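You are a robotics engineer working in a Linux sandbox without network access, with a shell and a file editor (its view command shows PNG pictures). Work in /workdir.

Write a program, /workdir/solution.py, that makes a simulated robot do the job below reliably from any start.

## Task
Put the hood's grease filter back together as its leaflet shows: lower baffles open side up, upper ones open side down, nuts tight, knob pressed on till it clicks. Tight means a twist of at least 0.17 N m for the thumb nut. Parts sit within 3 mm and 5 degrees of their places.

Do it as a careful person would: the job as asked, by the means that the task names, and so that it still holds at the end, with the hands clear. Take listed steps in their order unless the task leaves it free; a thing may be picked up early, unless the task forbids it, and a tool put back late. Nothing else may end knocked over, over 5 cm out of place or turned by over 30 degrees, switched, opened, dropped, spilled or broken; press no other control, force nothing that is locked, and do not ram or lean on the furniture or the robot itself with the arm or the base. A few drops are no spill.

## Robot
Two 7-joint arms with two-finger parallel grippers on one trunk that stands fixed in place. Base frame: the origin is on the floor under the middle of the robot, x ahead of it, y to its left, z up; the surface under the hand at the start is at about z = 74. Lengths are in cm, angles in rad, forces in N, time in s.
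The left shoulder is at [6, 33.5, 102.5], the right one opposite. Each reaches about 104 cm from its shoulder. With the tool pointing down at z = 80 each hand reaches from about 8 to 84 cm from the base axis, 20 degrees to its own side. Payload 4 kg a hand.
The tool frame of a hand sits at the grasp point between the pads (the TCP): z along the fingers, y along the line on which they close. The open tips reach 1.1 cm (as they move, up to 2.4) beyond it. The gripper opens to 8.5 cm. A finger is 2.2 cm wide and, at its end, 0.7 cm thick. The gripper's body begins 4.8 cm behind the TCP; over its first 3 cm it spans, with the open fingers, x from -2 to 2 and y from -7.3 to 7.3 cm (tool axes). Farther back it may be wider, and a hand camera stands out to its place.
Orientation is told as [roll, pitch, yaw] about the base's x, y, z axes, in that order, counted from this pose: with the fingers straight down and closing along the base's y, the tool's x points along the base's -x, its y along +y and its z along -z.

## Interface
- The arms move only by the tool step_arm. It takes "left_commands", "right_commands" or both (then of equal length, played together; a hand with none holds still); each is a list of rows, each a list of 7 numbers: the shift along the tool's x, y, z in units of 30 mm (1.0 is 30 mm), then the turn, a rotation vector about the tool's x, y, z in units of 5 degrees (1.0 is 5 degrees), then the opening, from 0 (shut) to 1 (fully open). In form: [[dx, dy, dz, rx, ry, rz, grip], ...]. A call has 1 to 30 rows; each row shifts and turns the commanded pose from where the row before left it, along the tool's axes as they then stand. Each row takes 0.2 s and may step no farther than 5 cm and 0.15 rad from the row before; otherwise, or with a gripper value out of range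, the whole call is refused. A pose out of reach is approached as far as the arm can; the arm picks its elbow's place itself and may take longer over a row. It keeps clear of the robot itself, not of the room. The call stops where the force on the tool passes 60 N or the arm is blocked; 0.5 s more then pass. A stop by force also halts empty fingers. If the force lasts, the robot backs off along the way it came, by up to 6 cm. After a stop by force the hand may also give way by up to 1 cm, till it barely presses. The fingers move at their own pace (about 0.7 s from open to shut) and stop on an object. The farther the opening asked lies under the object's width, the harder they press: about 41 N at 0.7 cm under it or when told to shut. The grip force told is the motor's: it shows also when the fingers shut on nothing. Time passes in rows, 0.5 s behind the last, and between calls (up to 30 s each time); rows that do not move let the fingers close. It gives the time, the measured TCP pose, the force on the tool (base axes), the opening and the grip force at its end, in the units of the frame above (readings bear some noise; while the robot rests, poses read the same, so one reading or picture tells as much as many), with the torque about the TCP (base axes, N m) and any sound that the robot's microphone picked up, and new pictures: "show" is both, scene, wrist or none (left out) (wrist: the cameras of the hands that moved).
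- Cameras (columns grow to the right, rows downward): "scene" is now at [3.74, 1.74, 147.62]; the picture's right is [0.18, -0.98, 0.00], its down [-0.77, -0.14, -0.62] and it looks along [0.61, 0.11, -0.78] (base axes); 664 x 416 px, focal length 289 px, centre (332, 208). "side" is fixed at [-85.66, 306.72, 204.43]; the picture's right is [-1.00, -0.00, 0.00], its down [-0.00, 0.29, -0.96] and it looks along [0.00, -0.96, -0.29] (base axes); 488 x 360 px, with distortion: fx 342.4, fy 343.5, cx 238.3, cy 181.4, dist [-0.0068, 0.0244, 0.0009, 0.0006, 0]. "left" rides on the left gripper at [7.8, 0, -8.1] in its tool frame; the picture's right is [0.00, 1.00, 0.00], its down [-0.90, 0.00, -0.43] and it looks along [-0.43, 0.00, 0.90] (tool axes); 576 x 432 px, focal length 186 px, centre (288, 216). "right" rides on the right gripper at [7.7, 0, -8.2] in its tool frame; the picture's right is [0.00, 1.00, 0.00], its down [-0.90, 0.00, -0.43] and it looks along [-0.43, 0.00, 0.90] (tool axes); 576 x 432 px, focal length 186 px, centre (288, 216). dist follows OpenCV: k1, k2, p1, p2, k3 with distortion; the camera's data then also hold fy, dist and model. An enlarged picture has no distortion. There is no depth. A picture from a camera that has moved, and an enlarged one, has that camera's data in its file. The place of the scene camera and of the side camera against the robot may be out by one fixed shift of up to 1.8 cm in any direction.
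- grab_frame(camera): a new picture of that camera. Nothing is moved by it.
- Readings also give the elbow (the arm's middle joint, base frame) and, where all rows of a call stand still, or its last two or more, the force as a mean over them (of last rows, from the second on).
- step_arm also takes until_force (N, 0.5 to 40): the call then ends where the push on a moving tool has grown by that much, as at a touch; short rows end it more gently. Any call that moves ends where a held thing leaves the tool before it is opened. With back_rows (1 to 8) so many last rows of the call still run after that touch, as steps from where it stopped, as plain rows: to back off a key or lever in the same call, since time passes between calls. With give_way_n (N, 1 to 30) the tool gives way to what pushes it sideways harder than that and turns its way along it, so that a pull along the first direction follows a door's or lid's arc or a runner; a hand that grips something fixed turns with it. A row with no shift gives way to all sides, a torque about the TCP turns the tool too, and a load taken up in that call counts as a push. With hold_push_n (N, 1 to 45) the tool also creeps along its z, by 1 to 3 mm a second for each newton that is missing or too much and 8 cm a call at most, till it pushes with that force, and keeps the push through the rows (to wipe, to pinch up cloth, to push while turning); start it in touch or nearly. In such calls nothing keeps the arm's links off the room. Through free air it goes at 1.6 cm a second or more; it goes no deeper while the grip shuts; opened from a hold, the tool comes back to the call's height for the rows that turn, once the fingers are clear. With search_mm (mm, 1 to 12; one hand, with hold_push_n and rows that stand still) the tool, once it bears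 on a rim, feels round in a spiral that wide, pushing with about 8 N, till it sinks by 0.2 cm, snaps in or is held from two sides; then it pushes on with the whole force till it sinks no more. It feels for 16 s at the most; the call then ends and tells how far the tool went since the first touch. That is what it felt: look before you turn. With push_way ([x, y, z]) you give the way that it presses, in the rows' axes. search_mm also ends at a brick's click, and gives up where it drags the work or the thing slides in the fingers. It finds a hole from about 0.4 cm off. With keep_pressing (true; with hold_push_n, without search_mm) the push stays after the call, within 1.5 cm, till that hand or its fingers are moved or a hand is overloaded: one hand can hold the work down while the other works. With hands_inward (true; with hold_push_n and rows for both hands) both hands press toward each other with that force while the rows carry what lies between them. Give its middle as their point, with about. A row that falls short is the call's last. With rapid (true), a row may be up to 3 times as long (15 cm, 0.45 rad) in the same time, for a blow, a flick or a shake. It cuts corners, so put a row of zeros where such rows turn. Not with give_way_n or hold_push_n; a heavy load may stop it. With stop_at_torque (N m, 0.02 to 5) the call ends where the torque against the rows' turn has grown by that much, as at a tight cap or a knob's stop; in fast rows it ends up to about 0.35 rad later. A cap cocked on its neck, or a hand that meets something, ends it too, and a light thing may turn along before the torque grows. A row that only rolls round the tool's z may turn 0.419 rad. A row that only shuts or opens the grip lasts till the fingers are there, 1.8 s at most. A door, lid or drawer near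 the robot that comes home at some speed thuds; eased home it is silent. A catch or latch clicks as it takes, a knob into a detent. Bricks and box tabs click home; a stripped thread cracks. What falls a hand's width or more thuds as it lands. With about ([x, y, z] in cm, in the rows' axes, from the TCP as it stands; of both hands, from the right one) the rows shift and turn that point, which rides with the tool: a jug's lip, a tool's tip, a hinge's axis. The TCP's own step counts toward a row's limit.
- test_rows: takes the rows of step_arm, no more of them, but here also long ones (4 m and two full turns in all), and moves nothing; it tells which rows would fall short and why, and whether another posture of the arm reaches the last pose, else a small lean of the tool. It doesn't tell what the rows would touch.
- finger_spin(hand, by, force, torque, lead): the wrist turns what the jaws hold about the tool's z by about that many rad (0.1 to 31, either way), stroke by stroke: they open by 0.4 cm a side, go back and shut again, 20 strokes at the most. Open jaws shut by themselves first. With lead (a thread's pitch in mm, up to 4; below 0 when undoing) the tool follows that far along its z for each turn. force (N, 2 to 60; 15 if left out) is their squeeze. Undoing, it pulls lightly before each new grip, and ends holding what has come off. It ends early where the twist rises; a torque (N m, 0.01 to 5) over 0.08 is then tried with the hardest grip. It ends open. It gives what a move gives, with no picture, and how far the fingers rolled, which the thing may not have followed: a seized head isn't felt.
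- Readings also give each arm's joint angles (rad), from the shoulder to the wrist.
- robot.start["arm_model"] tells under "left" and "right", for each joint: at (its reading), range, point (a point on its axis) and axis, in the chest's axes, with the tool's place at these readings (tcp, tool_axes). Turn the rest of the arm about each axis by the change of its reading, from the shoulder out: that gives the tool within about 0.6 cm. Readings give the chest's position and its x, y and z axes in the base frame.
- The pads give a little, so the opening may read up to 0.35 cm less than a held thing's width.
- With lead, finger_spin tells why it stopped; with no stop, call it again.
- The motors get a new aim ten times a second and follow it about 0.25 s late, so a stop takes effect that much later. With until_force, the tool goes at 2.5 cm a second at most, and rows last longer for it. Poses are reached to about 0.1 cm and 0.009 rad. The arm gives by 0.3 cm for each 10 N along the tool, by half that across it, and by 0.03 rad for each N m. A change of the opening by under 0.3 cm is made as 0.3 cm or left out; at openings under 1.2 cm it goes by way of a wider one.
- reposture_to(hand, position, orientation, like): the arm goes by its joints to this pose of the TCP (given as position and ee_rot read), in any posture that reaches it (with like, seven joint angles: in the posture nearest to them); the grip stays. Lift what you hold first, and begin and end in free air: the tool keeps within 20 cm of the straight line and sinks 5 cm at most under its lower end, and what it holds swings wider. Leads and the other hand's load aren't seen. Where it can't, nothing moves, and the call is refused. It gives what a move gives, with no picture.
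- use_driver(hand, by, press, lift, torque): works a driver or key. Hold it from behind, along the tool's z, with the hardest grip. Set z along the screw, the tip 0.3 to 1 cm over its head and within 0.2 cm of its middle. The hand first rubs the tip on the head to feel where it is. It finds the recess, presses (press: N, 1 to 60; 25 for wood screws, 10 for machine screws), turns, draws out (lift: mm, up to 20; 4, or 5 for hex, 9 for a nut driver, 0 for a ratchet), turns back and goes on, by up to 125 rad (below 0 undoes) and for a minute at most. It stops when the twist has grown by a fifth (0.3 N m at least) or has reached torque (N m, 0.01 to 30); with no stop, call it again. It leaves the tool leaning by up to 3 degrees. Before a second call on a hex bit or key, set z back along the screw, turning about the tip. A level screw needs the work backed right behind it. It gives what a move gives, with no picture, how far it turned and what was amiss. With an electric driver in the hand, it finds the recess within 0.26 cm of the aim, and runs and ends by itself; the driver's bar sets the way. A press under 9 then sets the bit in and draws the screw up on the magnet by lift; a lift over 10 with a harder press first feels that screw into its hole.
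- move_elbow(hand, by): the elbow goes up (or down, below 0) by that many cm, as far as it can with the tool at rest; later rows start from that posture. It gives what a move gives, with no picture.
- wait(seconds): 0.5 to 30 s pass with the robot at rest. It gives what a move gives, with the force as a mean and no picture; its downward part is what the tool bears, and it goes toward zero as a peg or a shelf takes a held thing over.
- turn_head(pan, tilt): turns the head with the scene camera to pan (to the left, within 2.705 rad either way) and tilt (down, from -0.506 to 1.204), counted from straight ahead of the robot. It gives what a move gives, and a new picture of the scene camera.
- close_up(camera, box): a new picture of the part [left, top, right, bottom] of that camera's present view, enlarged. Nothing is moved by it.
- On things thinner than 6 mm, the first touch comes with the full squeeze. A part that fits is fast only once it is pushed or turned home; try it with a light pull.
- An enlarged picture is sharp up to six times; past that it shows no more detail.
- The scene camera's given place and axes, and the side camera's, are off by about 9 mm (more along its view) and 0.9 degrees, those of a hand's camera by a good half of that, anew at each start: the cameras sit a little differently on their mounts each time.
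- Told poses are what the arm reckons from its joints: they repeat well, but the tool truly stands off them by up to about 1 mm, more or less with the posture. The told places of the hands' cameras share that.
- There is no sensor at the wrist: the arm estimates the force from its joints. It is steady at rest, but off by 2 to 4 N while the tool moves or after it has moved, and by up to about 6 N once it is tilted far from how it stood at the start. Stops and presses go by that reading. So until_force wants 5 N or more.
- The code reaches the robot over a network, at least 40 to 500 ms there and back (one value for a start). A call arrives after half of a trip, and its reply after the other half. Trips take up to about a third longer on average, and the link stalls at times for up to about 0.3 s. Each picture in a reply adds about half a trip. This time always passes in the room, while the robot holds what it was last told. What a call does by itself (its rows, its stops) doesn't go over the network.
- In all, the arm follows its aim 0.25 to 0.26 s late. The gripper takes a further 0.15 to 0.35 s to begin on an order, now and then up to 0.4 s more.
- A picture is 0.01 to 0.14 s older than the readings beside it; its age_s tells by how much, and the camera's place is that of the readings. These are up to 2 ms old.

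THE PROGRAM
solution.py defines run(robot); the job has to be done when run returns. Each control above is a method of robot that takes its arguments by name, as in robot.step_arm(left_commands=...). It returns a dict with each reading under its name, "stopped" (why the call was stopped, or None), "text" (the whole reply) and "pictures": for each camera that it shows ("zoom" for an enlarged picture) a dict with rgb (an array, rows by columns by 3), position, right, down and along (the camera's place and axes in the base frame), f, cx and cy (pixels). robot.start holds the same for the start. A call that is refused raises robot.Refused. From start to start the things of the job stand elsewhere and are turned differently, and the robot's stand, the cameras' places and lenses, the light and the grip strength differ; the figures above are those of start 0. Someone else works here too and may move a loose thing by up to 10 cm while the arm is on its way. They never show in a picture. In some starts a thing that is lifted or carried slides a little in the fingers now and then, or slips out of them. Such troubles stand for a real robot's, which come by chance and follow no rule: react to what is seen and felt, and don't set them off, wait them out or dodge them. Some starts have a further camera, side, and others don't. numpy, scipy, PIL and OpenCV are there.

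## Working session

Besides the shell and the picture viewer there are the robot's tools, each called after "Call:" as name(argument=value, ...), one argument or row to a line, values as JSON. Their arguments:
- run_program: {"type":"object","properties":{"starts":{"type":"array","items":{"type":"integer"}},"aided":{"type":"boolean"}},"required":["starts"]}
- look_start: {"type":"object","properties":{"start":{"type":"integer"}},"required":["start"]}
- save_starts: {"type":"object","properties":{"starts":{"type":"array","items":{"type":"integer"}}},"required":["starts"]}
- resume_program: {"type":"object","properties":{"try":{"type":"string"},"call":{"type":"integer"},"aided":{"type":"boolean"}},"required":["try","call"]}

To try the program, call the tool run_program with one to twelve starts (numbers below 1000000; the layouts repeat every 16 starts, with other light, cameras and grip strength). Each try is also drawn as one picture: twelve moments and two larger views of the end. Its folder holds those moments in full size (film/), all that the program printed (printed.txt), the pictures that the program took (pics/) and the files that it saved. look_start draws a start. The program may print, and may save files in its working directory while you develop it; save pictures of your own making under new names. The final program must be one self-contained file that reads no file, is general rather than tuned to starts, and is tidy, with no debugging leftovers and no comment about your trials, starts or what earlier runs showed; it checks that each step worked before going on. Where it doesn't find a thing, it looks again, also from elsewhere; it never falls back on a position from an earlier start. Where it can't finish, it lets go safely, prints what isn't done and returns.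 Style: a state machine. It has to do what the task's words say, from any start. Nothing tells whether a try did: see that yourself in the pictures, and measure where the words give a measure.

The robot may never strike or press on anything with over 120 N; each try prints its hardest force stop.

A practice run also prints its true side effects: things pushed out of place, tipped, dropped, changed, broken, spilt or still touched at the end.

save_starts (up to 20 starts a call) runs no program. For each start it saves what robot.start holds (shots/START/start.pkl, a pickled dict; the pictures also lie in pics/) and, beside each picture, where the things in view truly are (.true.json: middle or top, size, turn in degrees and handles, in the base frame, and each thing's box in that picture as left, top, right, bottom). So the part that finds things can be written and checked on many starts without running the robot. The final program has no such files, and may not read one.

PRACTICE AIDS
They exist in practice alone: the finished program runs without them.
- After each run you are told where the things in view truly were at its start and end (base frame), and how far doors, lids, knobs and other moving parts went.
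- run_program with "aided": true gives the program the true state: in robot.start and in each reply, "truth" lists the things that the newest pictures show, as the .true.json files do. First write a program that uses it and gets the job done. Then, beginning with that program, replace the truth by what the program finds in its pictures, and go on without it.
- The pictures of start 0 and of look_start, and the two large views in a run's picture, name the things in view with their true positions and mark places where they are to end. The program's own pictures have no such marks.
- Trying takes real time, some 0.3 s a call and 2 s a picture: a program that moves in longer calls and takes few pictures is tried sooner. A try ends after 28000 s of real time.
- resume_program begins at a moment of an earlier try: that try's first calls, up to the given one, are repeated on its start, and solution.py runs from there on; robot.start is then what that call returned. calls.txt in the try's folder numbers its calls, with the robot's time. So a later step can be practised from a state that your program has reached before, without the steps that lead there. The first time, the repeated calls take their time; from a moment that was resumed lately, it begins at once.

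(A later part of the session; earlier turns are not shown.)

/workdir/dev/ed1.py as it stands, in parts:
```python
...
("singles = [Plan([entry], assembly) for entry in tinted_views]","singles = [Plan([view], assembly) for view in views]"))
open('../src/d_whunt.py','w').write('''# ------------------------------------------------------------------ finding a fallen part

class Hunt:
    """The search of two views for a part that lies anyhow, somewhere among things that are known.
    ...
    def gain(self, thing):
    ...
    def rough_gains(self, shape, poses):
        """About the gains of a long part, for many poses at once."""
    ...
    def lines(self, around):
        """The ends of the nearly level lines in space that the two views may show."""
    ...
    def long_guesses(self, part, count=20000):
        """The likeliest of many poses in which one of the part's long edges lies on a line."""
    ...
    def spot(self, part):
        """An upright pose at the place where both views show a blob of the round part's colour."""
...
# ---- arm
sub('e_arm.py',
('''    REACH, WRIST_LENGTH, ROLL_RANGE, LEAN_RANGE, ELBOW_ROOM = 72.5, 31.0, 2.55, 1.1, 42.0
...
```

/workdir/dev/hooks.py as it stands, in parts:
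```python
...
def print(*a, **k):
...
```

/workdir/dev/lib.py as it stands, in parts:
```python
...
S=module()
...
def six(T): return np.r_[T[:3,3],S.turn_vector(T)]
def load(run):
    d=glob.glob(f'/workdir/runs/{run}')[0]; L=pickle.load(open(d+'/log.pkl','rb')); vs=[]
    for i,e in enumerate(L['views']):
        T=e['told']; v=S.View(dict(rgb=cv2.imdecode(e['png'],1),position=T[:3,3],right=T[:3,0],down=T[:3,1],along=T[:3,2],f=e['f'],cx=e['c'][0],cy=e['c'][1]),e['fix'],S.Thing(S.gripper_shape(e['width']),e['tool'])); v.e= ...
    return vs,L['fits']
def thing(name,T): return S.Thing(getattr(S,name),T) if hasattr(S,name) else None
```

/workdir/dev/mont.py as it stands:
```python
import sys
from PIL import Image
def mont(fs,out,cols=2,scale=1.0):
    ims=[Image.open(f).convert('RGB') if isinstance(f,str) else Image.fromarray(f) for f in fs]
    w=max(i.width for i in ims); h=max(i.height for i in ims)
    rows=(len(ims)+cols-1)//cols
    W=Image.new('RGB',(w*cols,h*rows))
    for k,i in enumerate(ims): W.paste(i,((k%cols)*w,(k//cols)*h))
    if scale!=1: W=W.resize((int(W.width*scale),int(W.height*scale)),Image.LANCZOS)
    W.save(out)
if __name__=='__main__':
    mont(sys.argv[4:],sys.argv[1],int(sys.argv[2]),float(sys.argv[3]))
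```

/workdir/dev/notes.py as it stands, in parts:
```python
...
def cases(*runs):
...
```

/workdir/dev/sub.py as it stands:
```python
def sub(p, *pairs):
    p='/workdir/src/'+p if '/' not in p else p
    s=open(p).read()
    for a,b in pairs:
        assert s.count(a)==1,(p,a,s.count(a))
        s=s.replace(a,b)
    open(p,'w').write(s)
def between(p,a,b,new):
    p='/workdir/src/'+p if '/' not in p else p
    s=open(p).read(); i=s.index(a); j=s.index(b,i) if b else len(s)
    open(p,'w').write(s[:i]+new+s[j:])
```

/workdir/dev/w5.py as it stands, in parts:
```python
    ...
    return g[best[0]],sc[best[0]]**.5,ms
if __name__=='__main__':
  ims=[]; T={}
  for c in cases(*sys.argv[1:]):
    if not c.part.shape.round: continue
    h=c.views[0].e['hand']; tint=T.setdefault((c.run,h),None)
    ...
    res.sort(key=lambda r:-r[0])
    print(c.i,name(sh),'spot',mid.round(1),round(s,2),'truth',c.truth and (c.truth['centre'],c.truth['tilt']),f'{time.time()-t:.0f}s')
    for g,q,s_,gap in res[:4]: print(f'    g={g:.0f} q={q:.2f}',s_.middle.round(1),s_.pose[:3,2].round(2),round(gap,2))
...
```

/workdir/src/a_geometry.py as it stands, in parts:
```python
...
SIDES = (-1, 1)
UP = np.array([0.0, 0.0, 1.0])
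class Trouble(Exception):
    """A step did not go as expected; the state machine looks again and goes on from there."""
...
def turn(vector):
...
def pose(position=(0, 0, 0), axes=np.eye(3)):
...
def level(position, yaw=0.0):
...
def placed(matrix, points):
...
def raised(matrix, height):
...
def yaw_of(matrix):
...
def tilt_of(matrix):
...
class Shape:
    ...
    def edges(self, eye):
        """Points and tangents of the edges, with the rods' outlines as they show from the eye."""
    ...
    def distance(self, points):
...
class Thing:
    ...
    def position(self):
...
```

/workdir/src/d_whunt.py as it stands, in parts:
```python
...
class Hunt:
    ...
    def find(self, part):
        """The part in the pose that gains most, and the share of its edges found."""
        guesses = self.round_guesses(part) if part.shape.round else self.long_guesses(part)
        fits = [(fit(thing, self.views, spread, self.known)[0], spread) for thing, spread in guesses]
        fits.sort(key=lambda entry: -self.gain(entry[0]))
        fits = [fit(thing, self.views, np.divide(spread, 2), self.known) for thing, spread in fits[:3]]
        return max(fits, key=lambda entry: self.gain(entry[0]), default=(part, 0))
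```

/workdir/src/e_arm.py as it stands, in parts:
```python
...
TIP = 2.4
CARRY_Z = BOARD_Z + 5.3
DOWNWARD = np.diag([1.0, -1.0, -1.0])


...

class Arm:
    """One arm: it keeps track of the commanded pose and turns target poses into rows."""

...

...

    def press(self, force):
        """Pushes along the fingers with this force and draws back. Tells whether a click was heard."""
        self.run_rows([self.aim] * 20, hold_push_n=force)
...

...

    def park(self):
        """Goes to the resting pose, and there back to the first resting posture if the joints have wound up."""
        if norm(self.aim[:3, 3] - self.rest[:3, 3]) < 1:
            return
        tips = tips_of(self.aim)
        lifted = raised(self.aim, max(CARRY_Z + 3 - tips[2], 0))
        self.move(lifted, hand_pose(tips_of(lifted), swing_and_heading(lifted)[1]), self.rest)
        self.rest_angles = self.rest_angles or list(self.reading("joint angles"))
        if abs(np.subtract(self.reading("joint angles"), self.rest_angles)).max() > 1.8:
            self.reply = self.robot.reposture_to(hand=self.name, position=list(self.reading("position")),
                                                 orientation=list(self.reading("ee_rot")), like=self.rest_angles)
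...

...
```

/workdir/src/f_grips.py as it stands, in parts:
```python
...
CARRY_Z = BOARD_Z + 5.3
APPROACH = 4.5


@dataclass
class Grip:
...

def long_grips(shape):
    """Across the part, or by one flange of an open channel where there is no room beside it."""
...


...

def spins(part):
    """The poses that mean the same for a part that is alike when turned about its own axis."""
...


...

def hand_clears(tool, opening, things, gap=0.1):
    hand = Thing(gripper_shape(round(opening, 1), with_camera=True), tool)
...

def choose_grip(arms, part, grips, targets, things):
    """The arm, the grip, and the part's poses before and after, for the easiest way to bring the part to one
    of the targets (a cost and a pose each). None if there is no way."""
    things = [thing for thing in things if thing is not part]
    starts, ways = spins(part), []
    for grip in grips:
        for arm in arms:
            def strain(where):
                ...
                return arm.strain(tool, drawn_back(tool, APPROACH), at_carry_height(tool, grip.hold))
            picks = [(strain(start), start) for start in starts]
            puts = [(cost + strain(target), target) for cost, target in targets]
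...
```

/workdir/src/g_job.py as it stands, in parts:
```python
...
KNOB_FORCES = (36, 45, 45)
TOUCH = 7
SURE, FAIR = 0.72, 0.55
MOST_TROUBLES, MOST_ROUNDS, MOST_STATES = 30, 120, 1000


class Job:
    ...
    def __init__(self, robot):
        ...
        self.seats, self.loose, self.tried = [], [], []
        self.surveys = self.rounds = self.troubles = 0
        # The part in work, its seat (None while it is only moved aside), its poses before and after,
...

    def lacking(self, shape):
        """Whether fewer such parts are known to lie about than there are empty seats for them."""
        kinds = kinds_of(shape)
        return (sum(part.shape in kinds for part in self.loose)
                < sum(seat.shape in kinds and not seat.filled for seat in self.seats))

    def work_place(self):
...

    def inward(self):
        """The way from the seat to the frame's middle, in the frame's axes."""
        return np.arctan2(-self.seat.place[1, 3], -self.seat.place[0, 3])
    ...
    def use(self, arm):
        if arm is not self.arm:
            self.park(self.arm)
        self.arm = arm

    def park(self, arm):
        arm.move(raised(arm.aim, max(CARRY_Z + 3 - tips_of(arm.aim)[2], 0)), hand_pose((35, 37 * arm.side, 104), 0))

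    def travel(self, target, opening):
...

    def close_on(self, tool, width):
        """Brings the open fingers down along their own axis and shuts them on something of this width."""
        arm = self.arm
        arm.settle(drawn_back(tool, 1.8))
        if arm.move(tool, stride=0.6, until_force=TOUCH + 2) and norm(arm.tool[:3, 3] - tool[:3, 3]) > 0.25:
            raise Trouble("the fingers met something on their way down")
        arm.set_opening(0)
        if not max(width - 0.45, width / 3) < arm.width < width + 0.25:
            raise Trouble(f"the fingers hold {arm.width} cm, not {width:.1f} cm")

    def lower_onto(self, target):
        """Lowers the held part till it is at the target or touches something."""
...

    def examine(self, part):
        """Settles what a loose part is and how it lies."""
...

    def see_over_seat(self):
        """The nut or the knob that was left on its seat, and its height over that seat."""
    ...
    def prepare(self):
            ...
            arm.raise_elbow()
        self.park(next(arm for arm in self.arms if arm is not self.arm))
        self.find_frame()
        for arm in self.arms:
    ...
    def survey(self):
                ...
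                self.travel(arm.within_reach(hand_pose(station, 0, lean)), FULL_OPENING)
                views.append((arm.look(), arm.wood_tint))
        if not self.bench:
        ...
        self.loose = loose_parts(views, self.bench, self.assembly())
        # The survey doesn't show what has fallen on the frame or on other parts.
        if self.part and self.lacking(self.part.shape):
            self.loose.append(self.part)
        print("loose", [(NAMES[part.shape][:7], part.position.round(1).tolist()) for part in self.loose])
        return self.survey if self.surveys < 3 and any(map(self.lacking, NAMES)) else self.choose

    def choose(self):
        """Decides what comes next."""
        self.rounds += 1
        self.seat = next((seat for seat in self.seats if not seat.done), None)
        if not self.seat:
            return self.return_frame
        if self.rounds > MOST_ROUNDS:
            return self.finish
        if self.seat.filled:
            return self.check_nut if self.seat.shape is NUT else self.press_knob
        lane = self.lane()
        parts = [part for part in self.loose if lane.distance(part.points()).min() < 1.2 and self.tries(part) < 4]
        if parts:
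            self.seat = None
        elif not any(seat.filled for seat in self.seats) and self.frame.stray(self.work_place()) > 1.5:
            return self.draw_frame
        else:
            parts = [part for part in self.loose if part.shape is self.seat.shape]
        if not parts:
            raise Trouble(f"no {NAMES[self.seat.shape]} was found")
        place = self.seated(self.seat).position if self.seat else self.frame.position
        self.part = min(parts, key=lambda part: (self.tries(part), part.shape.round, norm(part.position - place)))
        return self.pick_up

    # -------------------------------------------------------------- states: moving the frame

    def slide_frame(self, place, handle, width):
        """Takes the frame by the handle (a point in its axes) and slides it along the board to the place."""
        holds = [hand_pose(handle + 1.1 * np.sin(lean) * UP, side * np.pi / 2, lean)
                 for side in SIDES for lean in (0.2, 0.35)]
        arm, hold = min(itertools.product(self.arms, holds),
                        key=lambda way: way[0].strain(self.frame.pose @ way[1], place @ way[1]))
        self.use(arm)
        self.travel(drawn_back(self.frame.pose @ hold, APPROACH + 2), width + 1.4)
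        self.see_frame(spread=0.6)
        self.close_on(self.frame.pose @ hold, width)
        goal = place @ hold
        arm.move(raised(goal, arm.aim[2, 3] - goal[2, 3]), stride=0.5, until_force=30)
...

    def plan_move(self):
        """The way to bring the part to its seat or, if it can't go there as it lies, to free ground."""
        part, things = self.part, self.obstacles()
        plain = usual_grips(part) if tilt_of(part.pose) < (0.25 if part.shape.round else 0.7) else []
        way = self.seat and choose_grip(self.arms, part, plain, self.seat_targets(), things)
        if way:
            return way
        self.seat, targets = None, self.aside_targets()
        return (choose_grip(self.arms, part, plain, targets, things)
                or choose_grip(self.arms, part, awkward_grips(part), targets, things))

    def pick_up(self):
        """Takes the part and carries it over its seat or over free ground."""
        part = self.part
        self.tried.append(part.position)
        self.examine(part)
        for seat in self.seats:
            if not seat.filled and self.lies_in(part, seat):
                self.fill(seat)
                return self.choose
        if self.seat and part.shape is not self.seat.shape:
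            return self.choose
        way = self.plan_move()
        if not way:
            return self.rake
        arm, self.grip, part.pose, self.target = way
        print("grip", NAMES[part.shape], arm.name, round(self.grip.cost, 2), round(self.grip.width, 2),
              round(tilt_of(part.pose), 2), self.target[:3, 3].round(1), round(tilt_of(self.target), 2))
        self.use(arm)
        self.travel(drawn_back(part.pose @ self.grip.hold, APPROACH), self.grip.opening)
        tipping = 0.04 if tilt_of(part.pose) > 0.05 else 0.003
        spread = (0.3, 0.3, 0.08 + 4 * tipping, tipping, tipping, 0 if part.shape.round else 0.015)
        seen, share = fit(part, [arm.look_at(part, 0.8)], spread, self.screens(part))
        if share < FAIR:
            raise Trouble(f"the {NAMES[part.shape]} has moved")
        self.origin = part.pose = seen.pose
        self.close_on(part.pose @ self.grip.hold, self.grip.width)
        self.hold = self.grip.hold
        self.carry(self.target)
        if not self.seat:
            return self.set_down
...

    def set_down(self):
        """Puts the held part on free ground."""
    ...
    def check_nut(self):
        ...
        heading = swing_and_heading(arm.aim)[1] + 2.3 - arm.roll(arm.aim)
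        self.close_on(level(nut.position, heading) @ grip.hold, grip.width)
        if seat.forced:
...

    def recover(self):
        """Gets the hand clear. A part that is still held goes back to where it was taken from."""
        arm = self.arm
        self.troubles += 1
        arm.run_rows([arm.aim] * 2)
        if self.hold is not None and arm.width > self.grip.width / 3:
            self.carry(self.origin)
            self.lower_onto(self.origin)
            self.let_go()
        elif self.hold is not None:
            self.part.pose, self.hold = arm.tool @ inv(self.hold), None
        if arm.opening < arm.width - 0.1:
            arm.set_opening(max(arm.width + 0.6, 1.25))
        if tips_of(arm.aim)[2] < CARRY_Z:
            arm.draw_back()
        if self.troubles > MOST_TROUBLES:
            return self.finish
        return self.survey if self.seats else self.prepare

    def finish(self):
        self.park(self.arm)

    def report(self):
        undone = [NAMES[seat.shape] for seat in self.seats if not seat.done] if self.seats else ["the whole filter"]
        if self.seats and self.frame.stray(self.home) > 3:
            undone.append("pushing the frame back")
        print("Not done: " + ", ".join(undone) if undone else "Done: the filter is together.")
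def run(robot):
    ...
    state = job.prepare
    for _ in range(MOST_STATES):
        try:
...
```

```bash
cd /workdir/dev; cat > ed2.py <<'EOF'
from sub import *
# ---- arm
sub('e_arm.py',
("CARRY_Z = BOARD_Z + 5.3\n", "TOUCH = 7\nCARRY_Z = BOARD_Z + 5.3\n"),
('''    def press(self, force):
''','''    def close_on(self, tool, width):
        """Brings the open fingers in along their own axis and shuts them on something of this width."""
        self.settle(drawn_back(tool, 1.8))
        if self.move(tool, stride=0.6, until_force=TOUCH + 2) and norm(self.tool[:3, 3] - tool[:3, 3]) > 0.25:
            raise Trouble("the fingers met something on their way in")
        self.set_opening(0)
        if not max(width - 0.45, width / 3) < self.width < width + 0.25:
            raise Trouble(f"the fingers hold {self.width} cm, not {width:.1f} cm")

    def press(self, force):
'''),
('''    def park(self):
        """Goes to the resting pose, and there back to the first resting posture if the joints have wound up."""
        if norm(self.aim[:3, 3] - self.rest[:3, 3]) < 1:
            return
        tips = tips_of(self.aim)
        lifted = raised(self.aim, max(CARRY_Z + 3 - tips[2], 0))
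        self.move(lifted, hand_pose(tips_of(lifted), swing_and_heading(lifted)[1]), self.rest)
''','''    def park(self):
        """Lets go, and goes to the resting pose. Joints that have wound up go back to the first resting posture."""
        if norm(self.aim[:3, 3] - self.rest[:3, 3]) < 1:
            return
        if self.opening < self.width - 0.1:
            self.set_opening(max(self.width + 0.6, 1.25))
        self.draw_back()
        lifted = raised(self.aim, max(CARRY_Z + 3 - tips_of(self.aim)[2], 0))
        self.move(lifted, upright(lifted), self.rest)
'''),
('''class Arm:
''','''def upright(tool):
    return hand_pose(tips_of(tool), swing_and_heading(tool)[1])


class Arm:
'''))

# ---- grips
sub('f_grips.py', ("CARRY_Z = BOARD_Z + 5.3\nAPPROACH = 4.5\n", '''APPROACH = 4.5
ROOMS = (1.3, 0), (0.7, 0.4)
DEPTHS = {NUT: (1.05, 0.8), KNOB: (1.25, 0.8), UPTURNED_NUT: (0.4,), UPTURNED_KNOB: (0.95,)}
'''))
between('f_grips.py','def long_grips(shape):','def spins(part):','''def bands(shape):
    """Where the pads can take a long part, how wide it is there, and the cost: across, or by one open flange."""
    return [(0, 2 * shape.half_width, 0)] + [(1.42 * s, 0.15, 1.5) for s in SIDES if shape is LOWER]


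def long_grips(shape):
    leans = [(0.2, 0), (0.35, 0.2), (0.5, 0.6)]
    shifts = [(0, 0), (2.5, 1), (-2.5, 1), (4.5, 2.5), (-4.5, 2.5)]
    heights = [(0.22, 0), (0.5, 0.5)] if shape is BAR else [(0.35, 0), (0.65, 0.5)]
    for (side, width, a), (lean, b), (shift, c), (height, d), (room, e) in itertools.product(
            bands(shape), leans, shifts, heights, ROOMS):
        hold = hand_pose((shift, side, height + 1.1 * np.sin(lean)), 0, lean)
        yield Grip(hold, width, max(width + room, 1.25), a + b + c + d + e)


def round_grips(shape):
    """From above, round the top step."""
    width = 2 * shape.rods[shape.rods[:, 4].argmax(), 2]
    for (rank, depth), (room, cost) in itertools.product(enumerate(DEPTHS[shape]), ROOMS):
        yield Grip(hand_pose((0, 0, shape.height - depth), 0), width, width + room, 0.8 * rank + cost)


def usual_grips(shape):
    return list(round_grips(shape) if shape.round else long_grips(shape))


def awkward_long_grips(shape):
    """Shallow, near an end or from a side: these only serve to move a part that is hemmed in or has tipped over."""
    faces = [(0, shape.height, *band) for band in bands(shape)]
    faces += [(s * np.pi / 2, 2 * shape.half_width, 0, shape.height, 0) for s in SIDES]
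    for (roll, height, side, width, a), lean, shift, depth, (room, b) in itertools.product(
            faces, (0.05, 0.3), (0, 2, -2, 4, -4, 6, -6, 7.5, -7.5), (0.8, 0.55, 0.3), ROOMS):
        sideways = pose(shape.height / 2 * UP, turn([roll, 0, 0]))
        hold = sideways @ hand_pose((shift, side, height / 2 - depth + 1.1 * np.sin(lean)), 0, lean)
        yield Grip(hold, width, max(width + room, 1.25), a + b + abs(shift) / 2 + 3 * (1 - depth))


def awkward_round_grips(shape, tilt):
    """Round the head, aslant or off its middle."""
    _, _, radius, low, high = shape.rods[shape.rods[:, 2].argmax()]
    leans = [lean for lean in 0.262 * np.arange(-2, 12) if abs(abs(lean) - tilt) < 1.1]
    for lean, shift, depth, (room, cost) in itertools.product(
            leans, (0, 0.45, -0.45, 0.85, -0.85), (0.6, 0.35, 0.15), ROOMS):
        hold = hand_pose((0, 0, (low + high) / 2), 0, lean) @ pose([shift, 0, depth])
        yield Grip(hold, 2 * radius, 2 * radius + room, cost + abs(lean) + 1.5 * abs(shift) + 4 * (0.6 - depth))


def awkward_grips(part):
    shape = part.shape
    return list(awkward_round_grips(shape, tilt_of(part.pose)) if shape.round else awkward_long_grips(shape))


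''')
between('f_grips.py','def hand_clears(','def choose_grip(','''def hand_at(tool, opening):
    return Thing(gripper_shape(round(opening, 1), with_camera=True), tool)


def hand_clears(tool, opening, things):
    hand = hand_at(tool, opening)
    return all(hand.gap(thing) > 0.1 for thing in things if thing.distance([tool[:3, 3]])[0] < 24)


''')
sub('f_grips.py',
('''def choose_grip(arms, part, grips, targets, things):
    """The arm, the grip, and the part's poses before and after, for the easiest way to bring the part to one
    of the targets (a cost and a pose each). None if there is no way."""
    things = [thing for thing in things if thing is not part]
    starts, ways = spins(part), []
    for grip in grips:
''','''def choose_grip(arms, part, grips, targets, things, failures=0):
    """The arm, the grip, and the part's poses before and after, for the easiest way to bring the part to one
    of the targets (a cost and a pose each). None if there is no way. After failures the choice is varied."""
    things = [thing for thing in things if thing is not part]
    starts, ways, random = spins(part), [], np.random.default_rng(failures)
    for grip in grips:
'''),
("picks = [(strain(start), start) for start in starts]","picks = [(strain(start) + failures * random.random(), start) for start in starts]"))

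# ---- job
sub('g_job.py',
("TOUCH = 7\n",""),
("MOST_TROUBLES, MOST_ROUNDS, MOST_STATES = 30, 120, 1000\n","MEETING = np.array([42, 0, TABLE_Z + 12])\nMOST_TROUBLES, MOST_ROUNDS = 30, 120\n"),
("self.surveys = self.rounds = self.troubles = 0","self.surveys = self.hunts = self.rounds = self.troubles = 0"),
('''    def lacking(self, shape):
        """Whether fewer such parts are known to lie about than there are empty seats for them."""
        kinds = kinds_of(shape)
        return (sum(part.shape in kinds for part in self.loose)
                < sum(seat.shape in kinds and not seat.filled for seat in self.seats))
''','''    def surplus(self, *shapes):
        """How many more such parts are known to lie about than there are empty seats for them."""
        return (sum(part.shape in shapes for part in self.loose)
                - sum(seat.shape in shapes and not seat.filled for seat in self.seats))

    def lacking(self, shape):
        return self.surplus(*kinds_of(shape)) < 0

    def serves(self, part):
        """Whether the part is one for the seat in work, if need be once it is turned over."""
        shape = self.seat.shape
        return part.shape is shape or (part.shape in kinds_of(shape) and self.surplus(part.shape) > 0)
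'''),
('''    def inward(self):
''','''    def in_the_way(self, part, lane):
        """Whether the part lies in the frame's lane, or on top of something."""
        return lane.distance(part.points()).min() < 1.2 or part.middle[2] > BOARD_Z + part.shape.height / 2 + 0.4

    def inward(self):
'''),
('''            self.park(self.arm)
        self.arm = arm

    def park(self, arm):
        arm.move(raised(arm.aim, max(CARRY_Z + 3 - tips_of(arm.aim)[2], 0)), hand_pose((35, 37 * arm.side, 104), 0))
''','''            self.arm.park()
        self.arm = arm

    @property
    def other_arm(self):
        return next(arm for arm in self.arms if arm is not self.arm)
'''),
("        self.park(next(arm for arm in self.arms if arm is not self.arm))\n","        self.other_arm.park()\n"),
("views.append((arm.look(), arm.wood_tint))","views.append(arm.look())"),
("        self.close_on(self.frame.pose @ hold, width)","        arm.close_on(self.frame.pose @ hold, width)"),
("        self.close_on(level(nut.position","        arm.close_on(level(nut.position"),
)
between('g_job.py','    def close_on(','    def lower_onto(','')
between('g_job.py','    def examine(','    def see_over_seat(','')
between('g_job.py',"        # The survey doesn't show",'    # -------------------------------------------------------------- states: moving the frame','''        print("loose", [(NAMES[part.shape][:7], part.position.round(1).tolist()) for part in self.loose])
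        return self.survey if self.surveys < 3 and not self.tried and any(map(self.lacking, NAMES)) else self.choose

    def choose(self):
        """Decides what comes next."""
        self.rounds += 1
        seat, self.seat, lane = next((seat for seat in self.seats if not seat.done), None), None, self.lane()
        if not seat:
            return self.return_frame
        if self.rounds > MOST_ROUNDS:
            return self.finish
        # The survey doesn't show what has fallen on the frame or on other parts.
        if self.part and self.lacking(self.part.shape) and self.hunts < 4:
            return self.hunt
        parts = [part for part in self.loose if self.in_the_way(part, lane) and self.tries(part) < 5]
        if not parts:
            if not any(seat.filled for seat in self.seats) and self.frame.stray(self.work_place()) > 1.5:
                return self.draw_frame
            self.seat = seat
            if seat.filled:
                return self.check_nut if seat.shape is NUT else self.press_knob
            parts = list(filter(self.serves, self.loose))
        if not parts:
            self.part = self.seated(seat)
            return self.hunt
        place = self.seated(seat).position if self.seat else self.frame.position
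        self.part = min(parts, key=lambda part: (self.tries(part) + (part.shape is not seat.shape),
                                                 part.shape.round, norm(part.position - place)))
        return self.examine

    def examine(self):
        """Settles what the chosen part is and how it lies."""
        part = self.part
        seen, share = identify(part, self.look_down_on(part, 2.2), self.bench, self.screens(part))
        if share < SURE:
            self.tried.append(part.position)
            self.loose.remove(part)
            self.hunts = 0
            return self.hunt
        part.shape, part.pose = seen.shape, seen.pose
        return self.judge

    def hunt(self):
        """Looks for a part that has fallen or been moved: about its last place, on the frame, then farther off."""
        shape, last = self.part.shape, self.part.middle
        places = [last, self.frame.position, *(last + 12 * turn(k * np.pi / 2 * UP)[:, 0] for k in (2, 1, -1, 0))]
        heading = yaw_of(self.part.pose) + self.hunts // 2
        part = Thing(shape, level((*places[self.hunts % len(places)][:2], BOARD_Z), heading))
        self.hunts += 1
        views = self.look_down_on(part, 13 if shape.round else 8)
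        frame, share = fit(self.frame, views, (0.2, 0.2, 0.05, 0.002, 0.002, 0.01), self.screens(self.frame))
        if share > 0.5:
            self.frame.pose = frame.pose
        known = [self.bench.board, *self.assembly(), *self.loose]
        if shape.round:
            part.pose = Hunt(views, known).spot(part)
            views = self.look_down_on(part, 2.2)
        self.part, self.hunts = Hunt(views, known).find(part), 0
        self.loose.append(self.part)
        return self.judge

    def judge(self):
        """Decides what becomes of the part that was examined. It is turned over only after a second look."""
        part = self.part
        self.tried.append(part.position)
        for seat in self.seats:
            if not seat.filled and self.lies_in(part, seat):
                self.fill(seat)
                return self.choose
        if self.in_the_way(part, self.lane()):
            self.seat = None
        elif not (self.seat and self.serves(part) and (part.shape is self.seat.shape or self.tries(part) > 1)):
            return self.choose
        return self.pick_up

''')
between('g_job.py','    def plan_move(self):','    def set_down(self):','''    def plan_move(self):
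        """The way to bring the part to its seat or to the other hand or, if it can't go there, to free ground."""
        part, failures = self.part, max(self.tries(self.part) - 2, 0)

        def way(grips, targets):
            return choose_grip(self.arms, part, grips, targets, self.obstacles(), failures)

        plain = usual_grips(part.shape) if tilt_of(part.pose) < (0.25 if part.shape.round else 0.7) else []
        onward = self.seat and way(plain, self.seat_targets() if part.shape is self.seat.shape else [(0, level(MEETING))])
        if onward:
            return onward
        self.seat, targets = None, self.aside_targets()
        return way(plain, targets) or way(awkward_grips(part), targets)

    def pick_up(self):
        """Takes the part and carries it over its target."""
        part, way = self.part, self.plan_move()
        if not way:
            return self.rake
        arm, self.grip, part.pose, self.target = way
        print("grip", NAMES[part.shape], arm.name, round(self.grip.cost, 2), round(self.grip.width, 2),
              round(tilt_of(part.pose), 2), self.target[:3, 3].round(1), round(tilt_of(self.target), 2))
        self.use(arm)
        self.travel(drawn_back(part.pose @ self.grip.hold, APPROACH), self.grip.opening)
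        tipping = 0.04 if tilt_of(part.pose) > 0.05 else 0.003
        spread = (0.3, 0.3, 0.08 + 4 * tipping, tipping, tipping, 0 if part.shape.round else 0.015)
        seen, share = fit(part, [arm.look_at(part, 0.8)], spread, self.screens(part))
        if share < FAIR:
            raise Trouble(f"the {NAMES[part.shape]} has moved")
        self.origin = part.pose = seen.pose
        arm.close_on(part.pose @ self.grip.hold, self.grip.width)
        self.hold = self.grip.hold
        self.carry(self.target)
        if not self.seat:
            return self.set_down
        if part.shape is not self.seat.shape:
            return self.turn_over
        return self.set_on_stud if part.shape is NUT else self.insert

    def turn_over(self):
        """The hands meet nose to nose, and the other hand takes the part by what was its underside."""
        giver, taker, part, shape = self.arm, self.other_arm, self.part, self.seat.shape
        if not self.see_held_part():
            raise Trouble(f"the {NAMES[part.shape]} is not as it was taken")
        given, taken = (pose(MEETING, turn([-arm.side * np.pi / 2, 0, 0])) @ pose(-shape.height / 2 * UP)
                        for arm in (giver, taker))
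        crosswise = level((0, 0, 0), -taker.side * np.pi / 2 * shape.round)
        giver.settle(given @ self.hold)
        fingers = hand_at(giver.tool, giver.width)
        grip = min(usual_grips(shape), key=lambda grip: grip.cost - 10 * min(
            hand_at(taken @ crosswise @ grip.hold, grip.width).gap(fingers), 0.7))
        tool, taker.opening = taken @ crosswise @ grip.hold, grip.opening
        taker.move(upright(drawn_back(tool, 10)), drawn_back(tool, 10), drawn_back(tool, APPROACH))
        taker.close_on(tool, grip.width)
        self.arm, self.seat, self.origin, self.grip, self.hold, part.shape = taker, None, None, grip, grip.hold, shape
        giver.park()
        part.pose = level(MEETING) @ crosswise
        taker.move(part.pose @ self.hold)
        way = choose_grip([taker], part, [grip], self.aside_targets(), self.obstacles())
        if not way:
            raise Trouble(f"there is no room to put the {NAMES[shape]} down")
        self.target = way[-1]
        self.carry(self.target)
        return self.set_down

    def rake(self):
        """Draws a part that can't be gripped where it lies toward open ground, under the shut fingertips."""
        part = self.part
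        others = [thing for thing in self.obstacles() if thing is not part]

        def freedom(way):
            gaps = [thing.distance(part.points() + share * way + 0.3 * UP) for thing in others for share in (0.5, 1)]
            return sum(np.minimum(gap, 3).mean() - 5 * (gap.min() < 0) for gap in gaps)

        way = max((3 * turn((yaw_of(part.pose) + k * np.pi / 4) * UP)[:, 0] for k in range(8)), key=freedom)
        top = np.r_[part.middle[:2], part.points()[:, 2].max()]
        tools = [hand_pose(top, yaw_of(part.pose) + half_turn) for half_turn in (0, np.pi)]
        arm, tool = min(itertools.product(self.arms, tools), key=lambda way: way[0].strain(way[1]))
        self.use(arm)
        self.travel(raised(tool, 1.5), 0)
        arm.move(raised(tool, -1.5), stride=0.25, until_force=TOUCH - 1)
        arm.run_rows(arm.path([pose(way) @ arm.aim], 0.3), hold_push_n=4)
        part.pose = pose(way / 2) @ part.pose
        raise Trouble(f"the {NAMES[part.shape]} could not be gripped where it lay")

''')
between('g_job.py','    def recover(self):','    def report(self):','''    def recover(self):
        """Gets the hands clear. A part that is still held goes back to where it was taken from or, failing that,
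        straight down."""
        arm = self.arm
        self.other_arm.park()
        arm.run_rows([arm.aim] * 2)
        if self.hold is not None and arm.width > self.grip.width / 3:
            origin, self.origin = self.origin, None
            if origin is None:
                arm.move(upright(arm.aim))
                origin = raised(arm.aim @ inv(self.hold), TABLE_Z + 0.5 - tips_of(arm.aim)[2])
            else:
                self.carry(origin)
            self.lower_onto(origin)
            self.let_go()
        elif self.hold is not None:
            self.part.pose, self.hold = arm.tool @ inv(self.hold), None
        arm.park()
        if self.troubles > MOST_TROUBLES:
            return self.finish
        return self.survey if self.seats else self.prepare

    def finish(self):
        self.arm.park()

''')
between('g_job.py','    for _ in range(MOST_STATES):',None,'''    while state:
        try:
            print("state", state.__name__)
            state = state()
        except (Trouble, robot.Refused) as trouble:
            print(f"Trouble: {trouble}")
            job.troubles += 1
            state = job.recover if job.troubles < MOST_TROUBLES + 5 else None
    job.report()
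''')
EOF
python3 ed2.py && cat > w6.py <<'EOF'
# gains and shares of the true find and of the best false one
from notes import *
import time
from numpy.linalg import inv,norm
from sol import *
from multiprocessing import Pool
def tint_of(run,hand):
    V,F=load(run); v=[v for v in V if v.e['hand']==hand][1]
    f=[f for f in F if f['shape']=='FRAME' and f['view']==v.id][0]; v.camera=f['camera']
    return wood_tint(Thing(FRAME,f['result']),v)
def nm(s): return NAMES[s]
C=[c for c in cases(*sys.argv[1:]) if not (c.run[-1]=='0' and c.i in (1,2,3,5,7))]
def one(k):
    c=C[k]; t=time.time(); known=c.ground[1:]; part=c.part; views=c.views
    fr=next(t for t in known if t.shape is FRAME); i=known.index(fr)
    new,q=fit(fr,views,(0.2,0.2,0.05,0.002,0.002,0.01),known); d=new.pose@inv(fr.pose)
    if q>0.5:
      for th in known[i:]:
        if th is fr or (abs(placed(inv(new.pose),th.position))<[10,12.7,9]).all(): th.pose=d@th.pose
    out=f'{c.run[4:]} {c.i} {nm(part.shape)} fq={q:.2f}'
    for again in (0,1):
        H=Hunt(views,known)
        if part.shape.round:
            for v in views: v.tint=tint_of(c.run,v.e['hand'])
            try: part=Thing(part.shape,H.spot(part))
            except Trouble as e: out+=f' | {e}'; break
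        s,q=H.find(part); tr=c.truth; n=sum(len(H.edges(v,s)[1]) for v in views)
        out+=f" | {'OK ' if tr and norm(s.middle-tr['centre'])<0.35 else 'no '} g={H.gain(s):.0f} n={n} q={q:.2f} {nm(s.shape)} {s.middle.round(1)} tilt {np.degrees(tilt_of(s.pose)):.0f}"
        known=known+[s]
    return out+f' {time.time()-t:.0f}s'
if __name__=='__main__':
    with Pool(4) as p:
        for o in p.imap(one,range(len(C))): print(o,flush=True)
EOF
nproc; OMP_NUM_THREADS=1 timeout 560 python3 w6.py '015*'
```

```text
2
start0 0 lower baffle fq=0.77 | OK  g=218 n=460 q=0.86 lower baffle [67.  11.3 78.4] tilt 45 | OK  g=127 n=374 q=0.95 lower baffle [67.1 11.3 78.4] tilt 45 49s
start0 4 lower baffle fq=0.78 | no  g=236 n=478 q=0.96 lower baffle [66.4 10.  77.5] tilt 10 | OK  g=236 n=472 q=0.94 lower baffle [63.6  4.8 77.6] tilt 20 48s
start0 6 lower baffle fq=0.77 | no  g=204 n=403 q=0.96 lower baffle [66.3 10.1 77.4] tilt 10 | OK  g=180 n=480 q=0.87 lower baffle [60.1 -6.8 77.5] tilt 3 51s
start0 8 lower baffle fq=0.74 | OK  g=180 n=468 q=0.89 lower baffle [60.2 10.1 77.7] tilt 9 | no  g=65 n=186 q=0.94 lower baffle [65.6 10.5 77.4] tilt 9 48s
```

```bash
cd /workdir/dev; free -g; sed -i 's/Pool(4)/Pool(2)/' w6.py; (OMP_NUM_THREADS=1 timeout 1500 python3 w6.py '015*' > /tmp/w6.txt 2>&1 &); sleep 150; cat /tmp/w6.txt; ps aux | grep w6 | head
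```

```text
               total        used        free      shared  buff/cache   available
Mem:               3           0           3           0           0           3
Swap:              0           0           0
start0 0 lower baffle fq=0.77 | OK  g=218 n=460 q=0.86 lower baffle [67.  11.3 78.4] tilt 45 | OK  g=127 n=374 q=0.95 lower baffle [67.1 11.3 78.4] tilt 45 17s
start0 4 lower baffle fq=0.78 | no  g=236 n=478 q=0.96 lower baffle [66.4 10.  77.5] tilt 10 | OK  g=236 n=472 q=0.94 lower baffle [63.6  4.8 77.6] tilt 20 20s
start0 6 lower baffle fq=0.77 | no  g=204 n=403 q=0.96 lower baffle [66.3 10.1 77.4] tilt 10 | OK  g=180 n=480 q=0.87 lower baffle [60.1 -6.8 77.5] tilt 3 18s
start0 8 lower baffle fq=0.74 | OK  g=180 n=468 q=0.89 lower baffle [60.2 10.1 77.7] tilt 9 | no  g=65 n=186 q=0.94 lower baffle [65.6 10.5 77.4] tilt 9 20s
start11 0 upper baffle fq=0.76 | OK  g=352 n=287 q=0.83 upper baffle [60.6  3.7 76.9] tilt 0 | no  g=83 n=434 q=0.96 lower baffle [60.6 -2.6 76.3] tilt 0 16s
start2 0 upper baffle fq=0.79 | OK  g=219 n=300 q=0.94 upper baffle [62.7 -2.7 78.2] tilt 36 | OK  g=104 n=300 q=0.95 upper baffle [62.7 -2.7 78.2] tilt 36 17s
start2 1 upper baffle fq=0.78 | OK  g=333 n=356 q=0.74 upper baffle [55.4  3.2 77.8] tilt 3 | no  g=46 n=405 q=0.43 upper baffle [47.6 -4.1 79.3] tilt 24 20s
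agent     4613  0.0  0.0   7696   392 ?        S    07:07   0:00 timeout 1500 python3 w6.py 015*
agent     4626  0.0  0.0   4320  2648 ?        S    07:10   0:00 grep w6
```

```bash
cd /workdir/dev; pkill -f w6.py; python3 - <<'EOF'
from sub import *
sub('d_whunt.py',
('''        """The part in the pose that gains most, and the share of its edges found."""
''','''        """The part in the pose that gains most, other than that of a known part."""
'''),
('''        fits.sort(key=lambda entry: -self.gain(entry[0]))
        fits = [fit(thing, self.views, np.divide(spread, 2), self.known) for thing, spread in fits[:3]]
        return max(fits, key=lambda entry: self.gain(entry[0]), default=(part, 0))
''','''        taken = [thing.middle for thing in self.known if thing.shape in NAMES]
        fits = [entry for entry in fits if all(norm(entry[0].middle - middle) > 0.8 for middle in taken)]
        fits.sort(key=lambda entry: -self.gain(entry[0]))
        fits = [fit(thing, self.views, np.divide(spread, 2), self.known) for thing, spread in fits[:3]]
        best, share = max(fits, key=lambda entry: self.gain(entry[0]), default=(part, 0))
        if share < self.PAR:
            raise Trouble(f"the {NAMES[part.shape]} is not to be made out")
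        return best
'''))
sub('/workdir/dev/lib.py',
('''def load(run):
    d=glob.glob(f'/workdir/runs/{run}')[0]; L=pickle.load(open(d+'/log.pkl','rb')); vs=[]
    for i,e in enumerate(L['views']):
        T=e['told']; v=S.View(dict(rgb=cv2.imdecode(e['png'],1),position=T[:3,3],right=T[:3,0],down=T[:3,1],along=T[:3,2],f=e['f'],cx=e['c'][0],cy=e['c'][1]),e['fix'],S.Thing(S.gripper_shape(e['width']),e['tool'])); v.e=e; v.id=i; vs.append(v)
    return vs,L['fits']
''','''class Views:
    def __init__(s,L): s.L=L; s.E=L['views']
    def __len__(s): return len(s.E)
    def __getitem__(s,i):
        e=s.E[i]; T=e['told']
        v=S.View(dict(rgb=cv2.imdecode(e['png'],1),position=T[:3,3],right=T[:3,0],down=T[:3,1],along=T[:3,2],f=e['f'],cx=e['c'][0],cy=e['c'][1]),e['fix'],S.Thing(S.gripper_shape(round(e['width'],1)),e['tool']),e.get('tint')); v.e=e; v.id=i
        return v
def load(run):
    d=glob.glob(f'/workdir/runs/{run}')[0]; L=pickle.load(open(d+'/log.pkl','rb'))
    return Views(L),L['fits']
'''))
sub('/workdir/dev/w6.py',
("V,F=load(run); v=[v for v in V if v.e['hand']==hand][1]","V,F=load(run); v=V[[i for i,e in enumerate(V.E) if e['hand']==hand][1]]"),
("C=[c for c in cases(*sys.argv[1:]) if not (c.run[-1]=='0' and c.i in (1,2,3,5,7))]\ndef one(k):\n    c=C[k]; ","def one(c):\n    "),
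("        s,q=H.find(part); tr","        try: s=H.find(part); q=fit(s,views,[0.01]*6,known)[1]\n        except Trouble as e: out+=f' | {e}'; break\n        tr"),
('''    with Pool(4) as p:
        for o in p.imap(one,range(len(C))): print(o,flush=True)'''.replace('(4)','(2)'),
'''    for c in cases(*sys.argv[1:]):
        if not (c.run[-1]=='0' and c.i in (1,2,3,5,7)): print(one(c),flush=True)'''))
EOF
export OMP_NUM_THREADS=1; (timeout 550 python3 w6.py '015_start[2-4]' '015_start11' > /tmp/w6a.txt 2>&1 &); timeout 550 python3 w6.py '015_start[6-8]' > /tmp/w6b.txt 2>&1; sleep 20; cat /tmp/w6a.txt /tmp/w6b.txt | cut -c1-200
```

```text
start2 0 upper baffle fq=0.79 | OK  g=219 n=300 q=0.95 upper baffle [62.7 -2.7 78.2] tilt 36 | the upper baffle is not to be made out 12s
start2 1 upper baffle fq=0.78 | OK  g=333 n=356 q=0.80 upper baffle [55.4  3.2 77.8] tilt 3 | the upper baffle is not to be made out 12s
start2 2 thumb nut fq=0.82 | OK  g=90 n=159 q=0.93 thumb nut [49.8 -5.2 81.1] tilt 1 | the thumb nut is not to be seen 11s
start2 3 thumb nut fq=0.55 | OK  g=116 n=198 q=0.92 thumb nut [49.7 18.1 79.7] tilt 1 | the thumb nut is not to be seen 11s
start2 4 knob fq=0.84 | no  g=37 n=241 q=0.74 knob [45.9 20.  75.1] tilt 77 | the knob is not to be made out 24s
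start2 5 knob fq=0.72 | no  g=50 n=241 q=0.81 knob [45.9 20.5 75. ] tilt 73 | no  g=-16 n=100 q=0.58 knob [46.5 20.2 74.2] tilt 1 21s
start2 6 knob fq=0.75 | no  g=6 n=263 q=0.70 knob [45.7 20.4 75.2] tilt 88 | the knob is not to be made out 21s
start6 0 lower baffle fq=0.81 | OK  g=304 n=464 q=0.94 lower baffle [61.8  9.3 77.9] tilt 22 | no  g=122 n=352 q=0.95 upper baffle [49.9  2.  78.1] tilt 66 12s
start7 0 upper baffle fq=0.83 | OK  g=267 n=392 q=0.88 upper baffle [63.5  0.8 77.8] tilt 3 | no  g=1 n=183 q=0.83 upper baffle [61.9  7.5 76.1] tilt 88 12s
start7 1 upper baffle fq=0.72 | OK  g=380 n=316 q=0.71 upper baffle [62.4 -5.5 76.9] tilt 8 | no  g=38 n=160 q=0.98 lower baffle [62.5  7.9 76.4] tilt 11 13s
start7 2 upper baffle fq=0.72 | OK  g=390 n=286 q=0.85 upper baffle [62.4 -9.8 76.8] tilt 0 | the upper baffle is not to be made out 12s
start8 0 lower baffle fq=0.80 | OK  g=218 n=479 q=0.95 lower baffle [68.4  7.2 77.7] tilt 11 | no  g=-2 n=330 q=0.65 lower baffle [65.9  7.3 77.1] tilt 11 13s
start8 1 lower baffle fq=0.79 | OK  g=214 n=455 q=0.91 lower baffle [ 60.9 -10.2  77.6] tilt 40 | the lower baffle is not to be made out 10s
start8 2 lower baffle fq=0.80 | OK  g=160 n=482 q=0.94 lower baffle [56.3 11.2 78.1] tilt 2 | the lower baffle is not to be made out 11s
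start8 3 lower baffle fq=0.76 | OK  g=348 n=440 q=0.91 lower baffle [61.2 -8.2 78.3] tilt 46 | the lower baffle is not to be made out 12s
start8 4 clamp bar fq=0.76 | the clamp bar is not to be made out 5s
```

```bash
cd /workdir/dev; grep -n "^fallen#4" -B12 ../runs/015_start8/trace.txt | cut -c1-220 | tail -16; python3 - <<'EOF'
from notes import *
for s in (S.LOWER,S.BAR,S.NUT,S.KNOB): print(len(s.points))
c=[c for c in cases('015_start8') if c.i==4][0]
print(c.truth, c.part.middle)
mont([v.rgb for v in c.views],'/workdir/pics/a.png',2,1)
EOF
```

```text
1074-  [684] t=1383.2 r move_e n=0 {'by': 15} p=[70.65, -32.01, 103.44] r=[-0.005, 0.246, 3.138] F=[0.2, 1.5, 2.1] w=8.47 g=0.0 ey=-38.0 j7=-0.178 right hand out of reach, approached as far as the arm can: row 1
1075-  [686] t=1386.2 r step_a n=11  p=[50.15, -25.98, 103.57] r=[-0.003, 0.049, 3.142] F=[0.3, -1.0, 1.1] w=8.47 g=0.0 ey=-38.2 j7=-0.391 
1076-    fit#483 v221 BAR q=0.94 at [71.011, -43.888, 75.161, -0.0, -0.0, -0.098] d=[-0.5, 0.043, -0.039, -0.0, -0.0, 0.042]
1077-loose [('clamp b', [71.0, -43.9, 75.2]), ('thumb n', [47.0, -2.0, 74.0]), ('thumb n', [46.5, 3.8, 74.0]), ('thumb n', [45.2, -12.8, 74.0]), ('thumb n', [47.5, 14.0, 74.0]), ('knob', [45.8, -7.2, 74.0]), ('clamp b', 
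1078-state choose
1079-state pick_up
1080-  [688] t=1396.3 r step_a n=7  p=[34.95, -37.05, 106.35] r=[-0.002, 0.002, 3.14] F=[1.3, 1.8, -0.2] w=8.47 g=0.1 ey=-28.89 j7=0.291 
1081-  [689] t=1401.6 l step_a n=19  p=[72.32, 15.44, 94.23] r=[-0.003, 0.15, 1.574] F=[0.3, 0.8, 2.3] w=5.03 g=0.0 ey=22.01 j7=1.517 
1082-  [691] t=1404.0 l step_a n=8  p=[59.66, 15.08, 94.24] r=[-0.003, 0.15, 1.574] F=[-0.2, 2.0, -1.3] w=5.03 g=0.0 ey=18.41 j7=1.679 
1083-    fit#484 v223 BAR q=0.25 at [66.234, 8.711, 75.202, 0.0, -0.0, -1.527] d=[-0.532, -0.507, 0.002, 0.0, -0.0, 0.04]
1084-  [693] t=1407.2 l step_a n=8  p=[72.39, 15.48, 94.22] r=[-0.003, 0.15, 1.574] F=[1.1, 1.3, -1.4] w=5.03 g=0.0 ey=22.12 j7=1.517 
1085-  [695] t=1409.7 l step_a n=8  p=[59.67, 15.1, 94.18] r=[-0.003, 0.15, 1.574] F=[1.9, 0.3, -0.4] w=5.03 g=0.0 ey=18.3 j7=1.681 
1086:fallen#4 v225 BAR from [66.7  8.2 81. ] -> BAR q=0.80 mid [65.5 12.8 77.7] tilt 17 | truth ([65.5, 12.7, 77.7], 9) cpu 2
368
190
196
183
{'name': 'clamp bar', 'centre': [65.5, 12.7, 77.7], 'size': [25.6, 1.8, 0.9], 'yaw': -90.0, 'tilt': 9, 'foot_top_z': [75.2, 80.2]} [66.743  8.179 80.979]
```

View /workdir/pics/a.png

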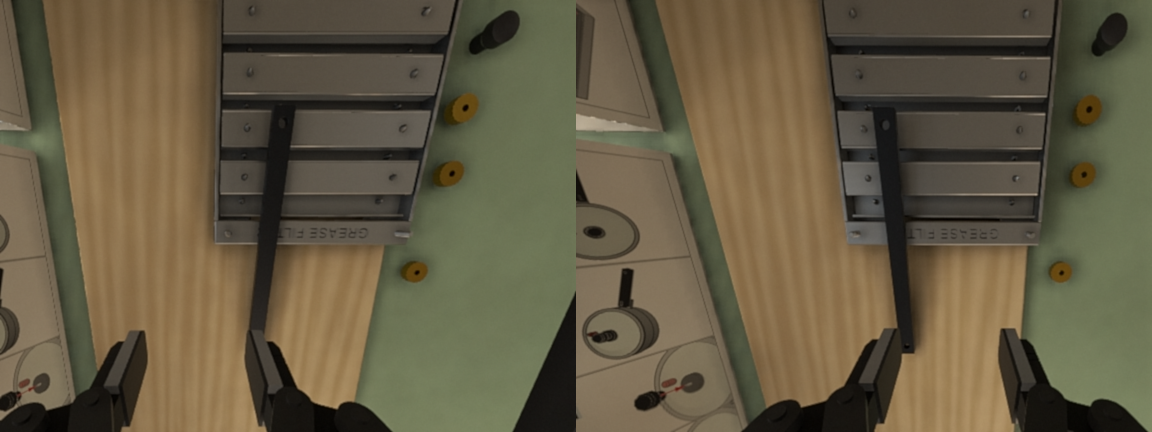

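```bash
cd /workdir/dev; cat > w7.py <<'EOF'
from notes import *
from sol import *
c=[c for c in cases('015_start8') if c.i==4][0]
known=c.ground[1:]; H=Hunt(c.views,known)
L=H.lines(c.part.middle); print(len(L))
d=[c.seen.distance(l).max() for l in L]
for i in np.argsort(d)[:6]: print(round(d[i],2),L[i].round(1).tolist())
print('old',H.gain(c.seen),six(c.seen.pose), H.rough_gains(BAR,c.seen.pose[None]))
for th,sp in H.long_guesses(c.part):
    s,q=fit(th,c.views,sp,known); print(th.middle.round(1),round(np.degrees(tilt_of(th.pose))),H.rough_gains(BAR,th.pose[None]).round(),'->',s.middle.round(1),round(np.degrees(tilt_of(s.pose))),round(q,2),round(H.gain(s)))
EOF
python3 w7.py
```

```text
138
0.0 [[66.4, 6.8, 78.8], [66.4, 4.3, 79.2]]
0.0 [[66.4, 9.2, 78.5], [66.4, 0.4, 79.8]]
0.01 [[66.5, 21.1, 76.3], [66.4, 12.6, 77.9]]
0.01 [[66.5, 21.7, 76.2], [66.4, 9.5, 78.5]]
0.02 [[66.4, 3.0, 79.3], [66.4, 0.1, 80.0]]
0.07 [[64.6, 12.1, 78.0], [64.6, 15.9, 77.5]]
old 100.20000000000002 [65.641 12.69  77.315  0.075 -0.325 -1.538] [129.807]
[65.6 12.8 77.4] 11 [135.] -> [65.5 12.7 77.6] 9 0.77 108
[49.6  3.1 77.1] 9 [156.] -> [49.7  2.7 77.2] 18 0.49 111
[65.5 12.2 77.7] 10 [126.] -> [65.5 12.7 77.6] 9 0.77 116
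[50.3  3.  78. ] 22 [136.] -> [50.3  2.5 78. ] 22 0.32 54
[65.6 12.8 78.2] 7 [111.] -> [65.5 12.8 78. ] 7 0.65 70
[49.5  7.2 77. ] 1 [124.] -> [49.6  6.7 77. ] 15 0.28 57
[65.4 12.7 77.9] 30 [106.] -> [65.4 12.8 77.7] 20 0.71 72
[65.5  9.7 78.1] 12 [100.] -> [65.5  9.6 78.1] 11 0.5 20
[65.8 12.5 76.5] 14 [93.] -> [65.8 12.5 76.6] 15 0.66 54
[65.5 16.2 77. ] 8 [81.] -> [65.5 15.7 77.1] 9 0.51 43
[49.7  2.7 77.7] 5 [139.] -> [50.   2.6 77.5] 2 0.33 61
[50.5  2.2 78.6] 9 [122.] -> [50.7  2.4 78.4] 20 0.45 32
```

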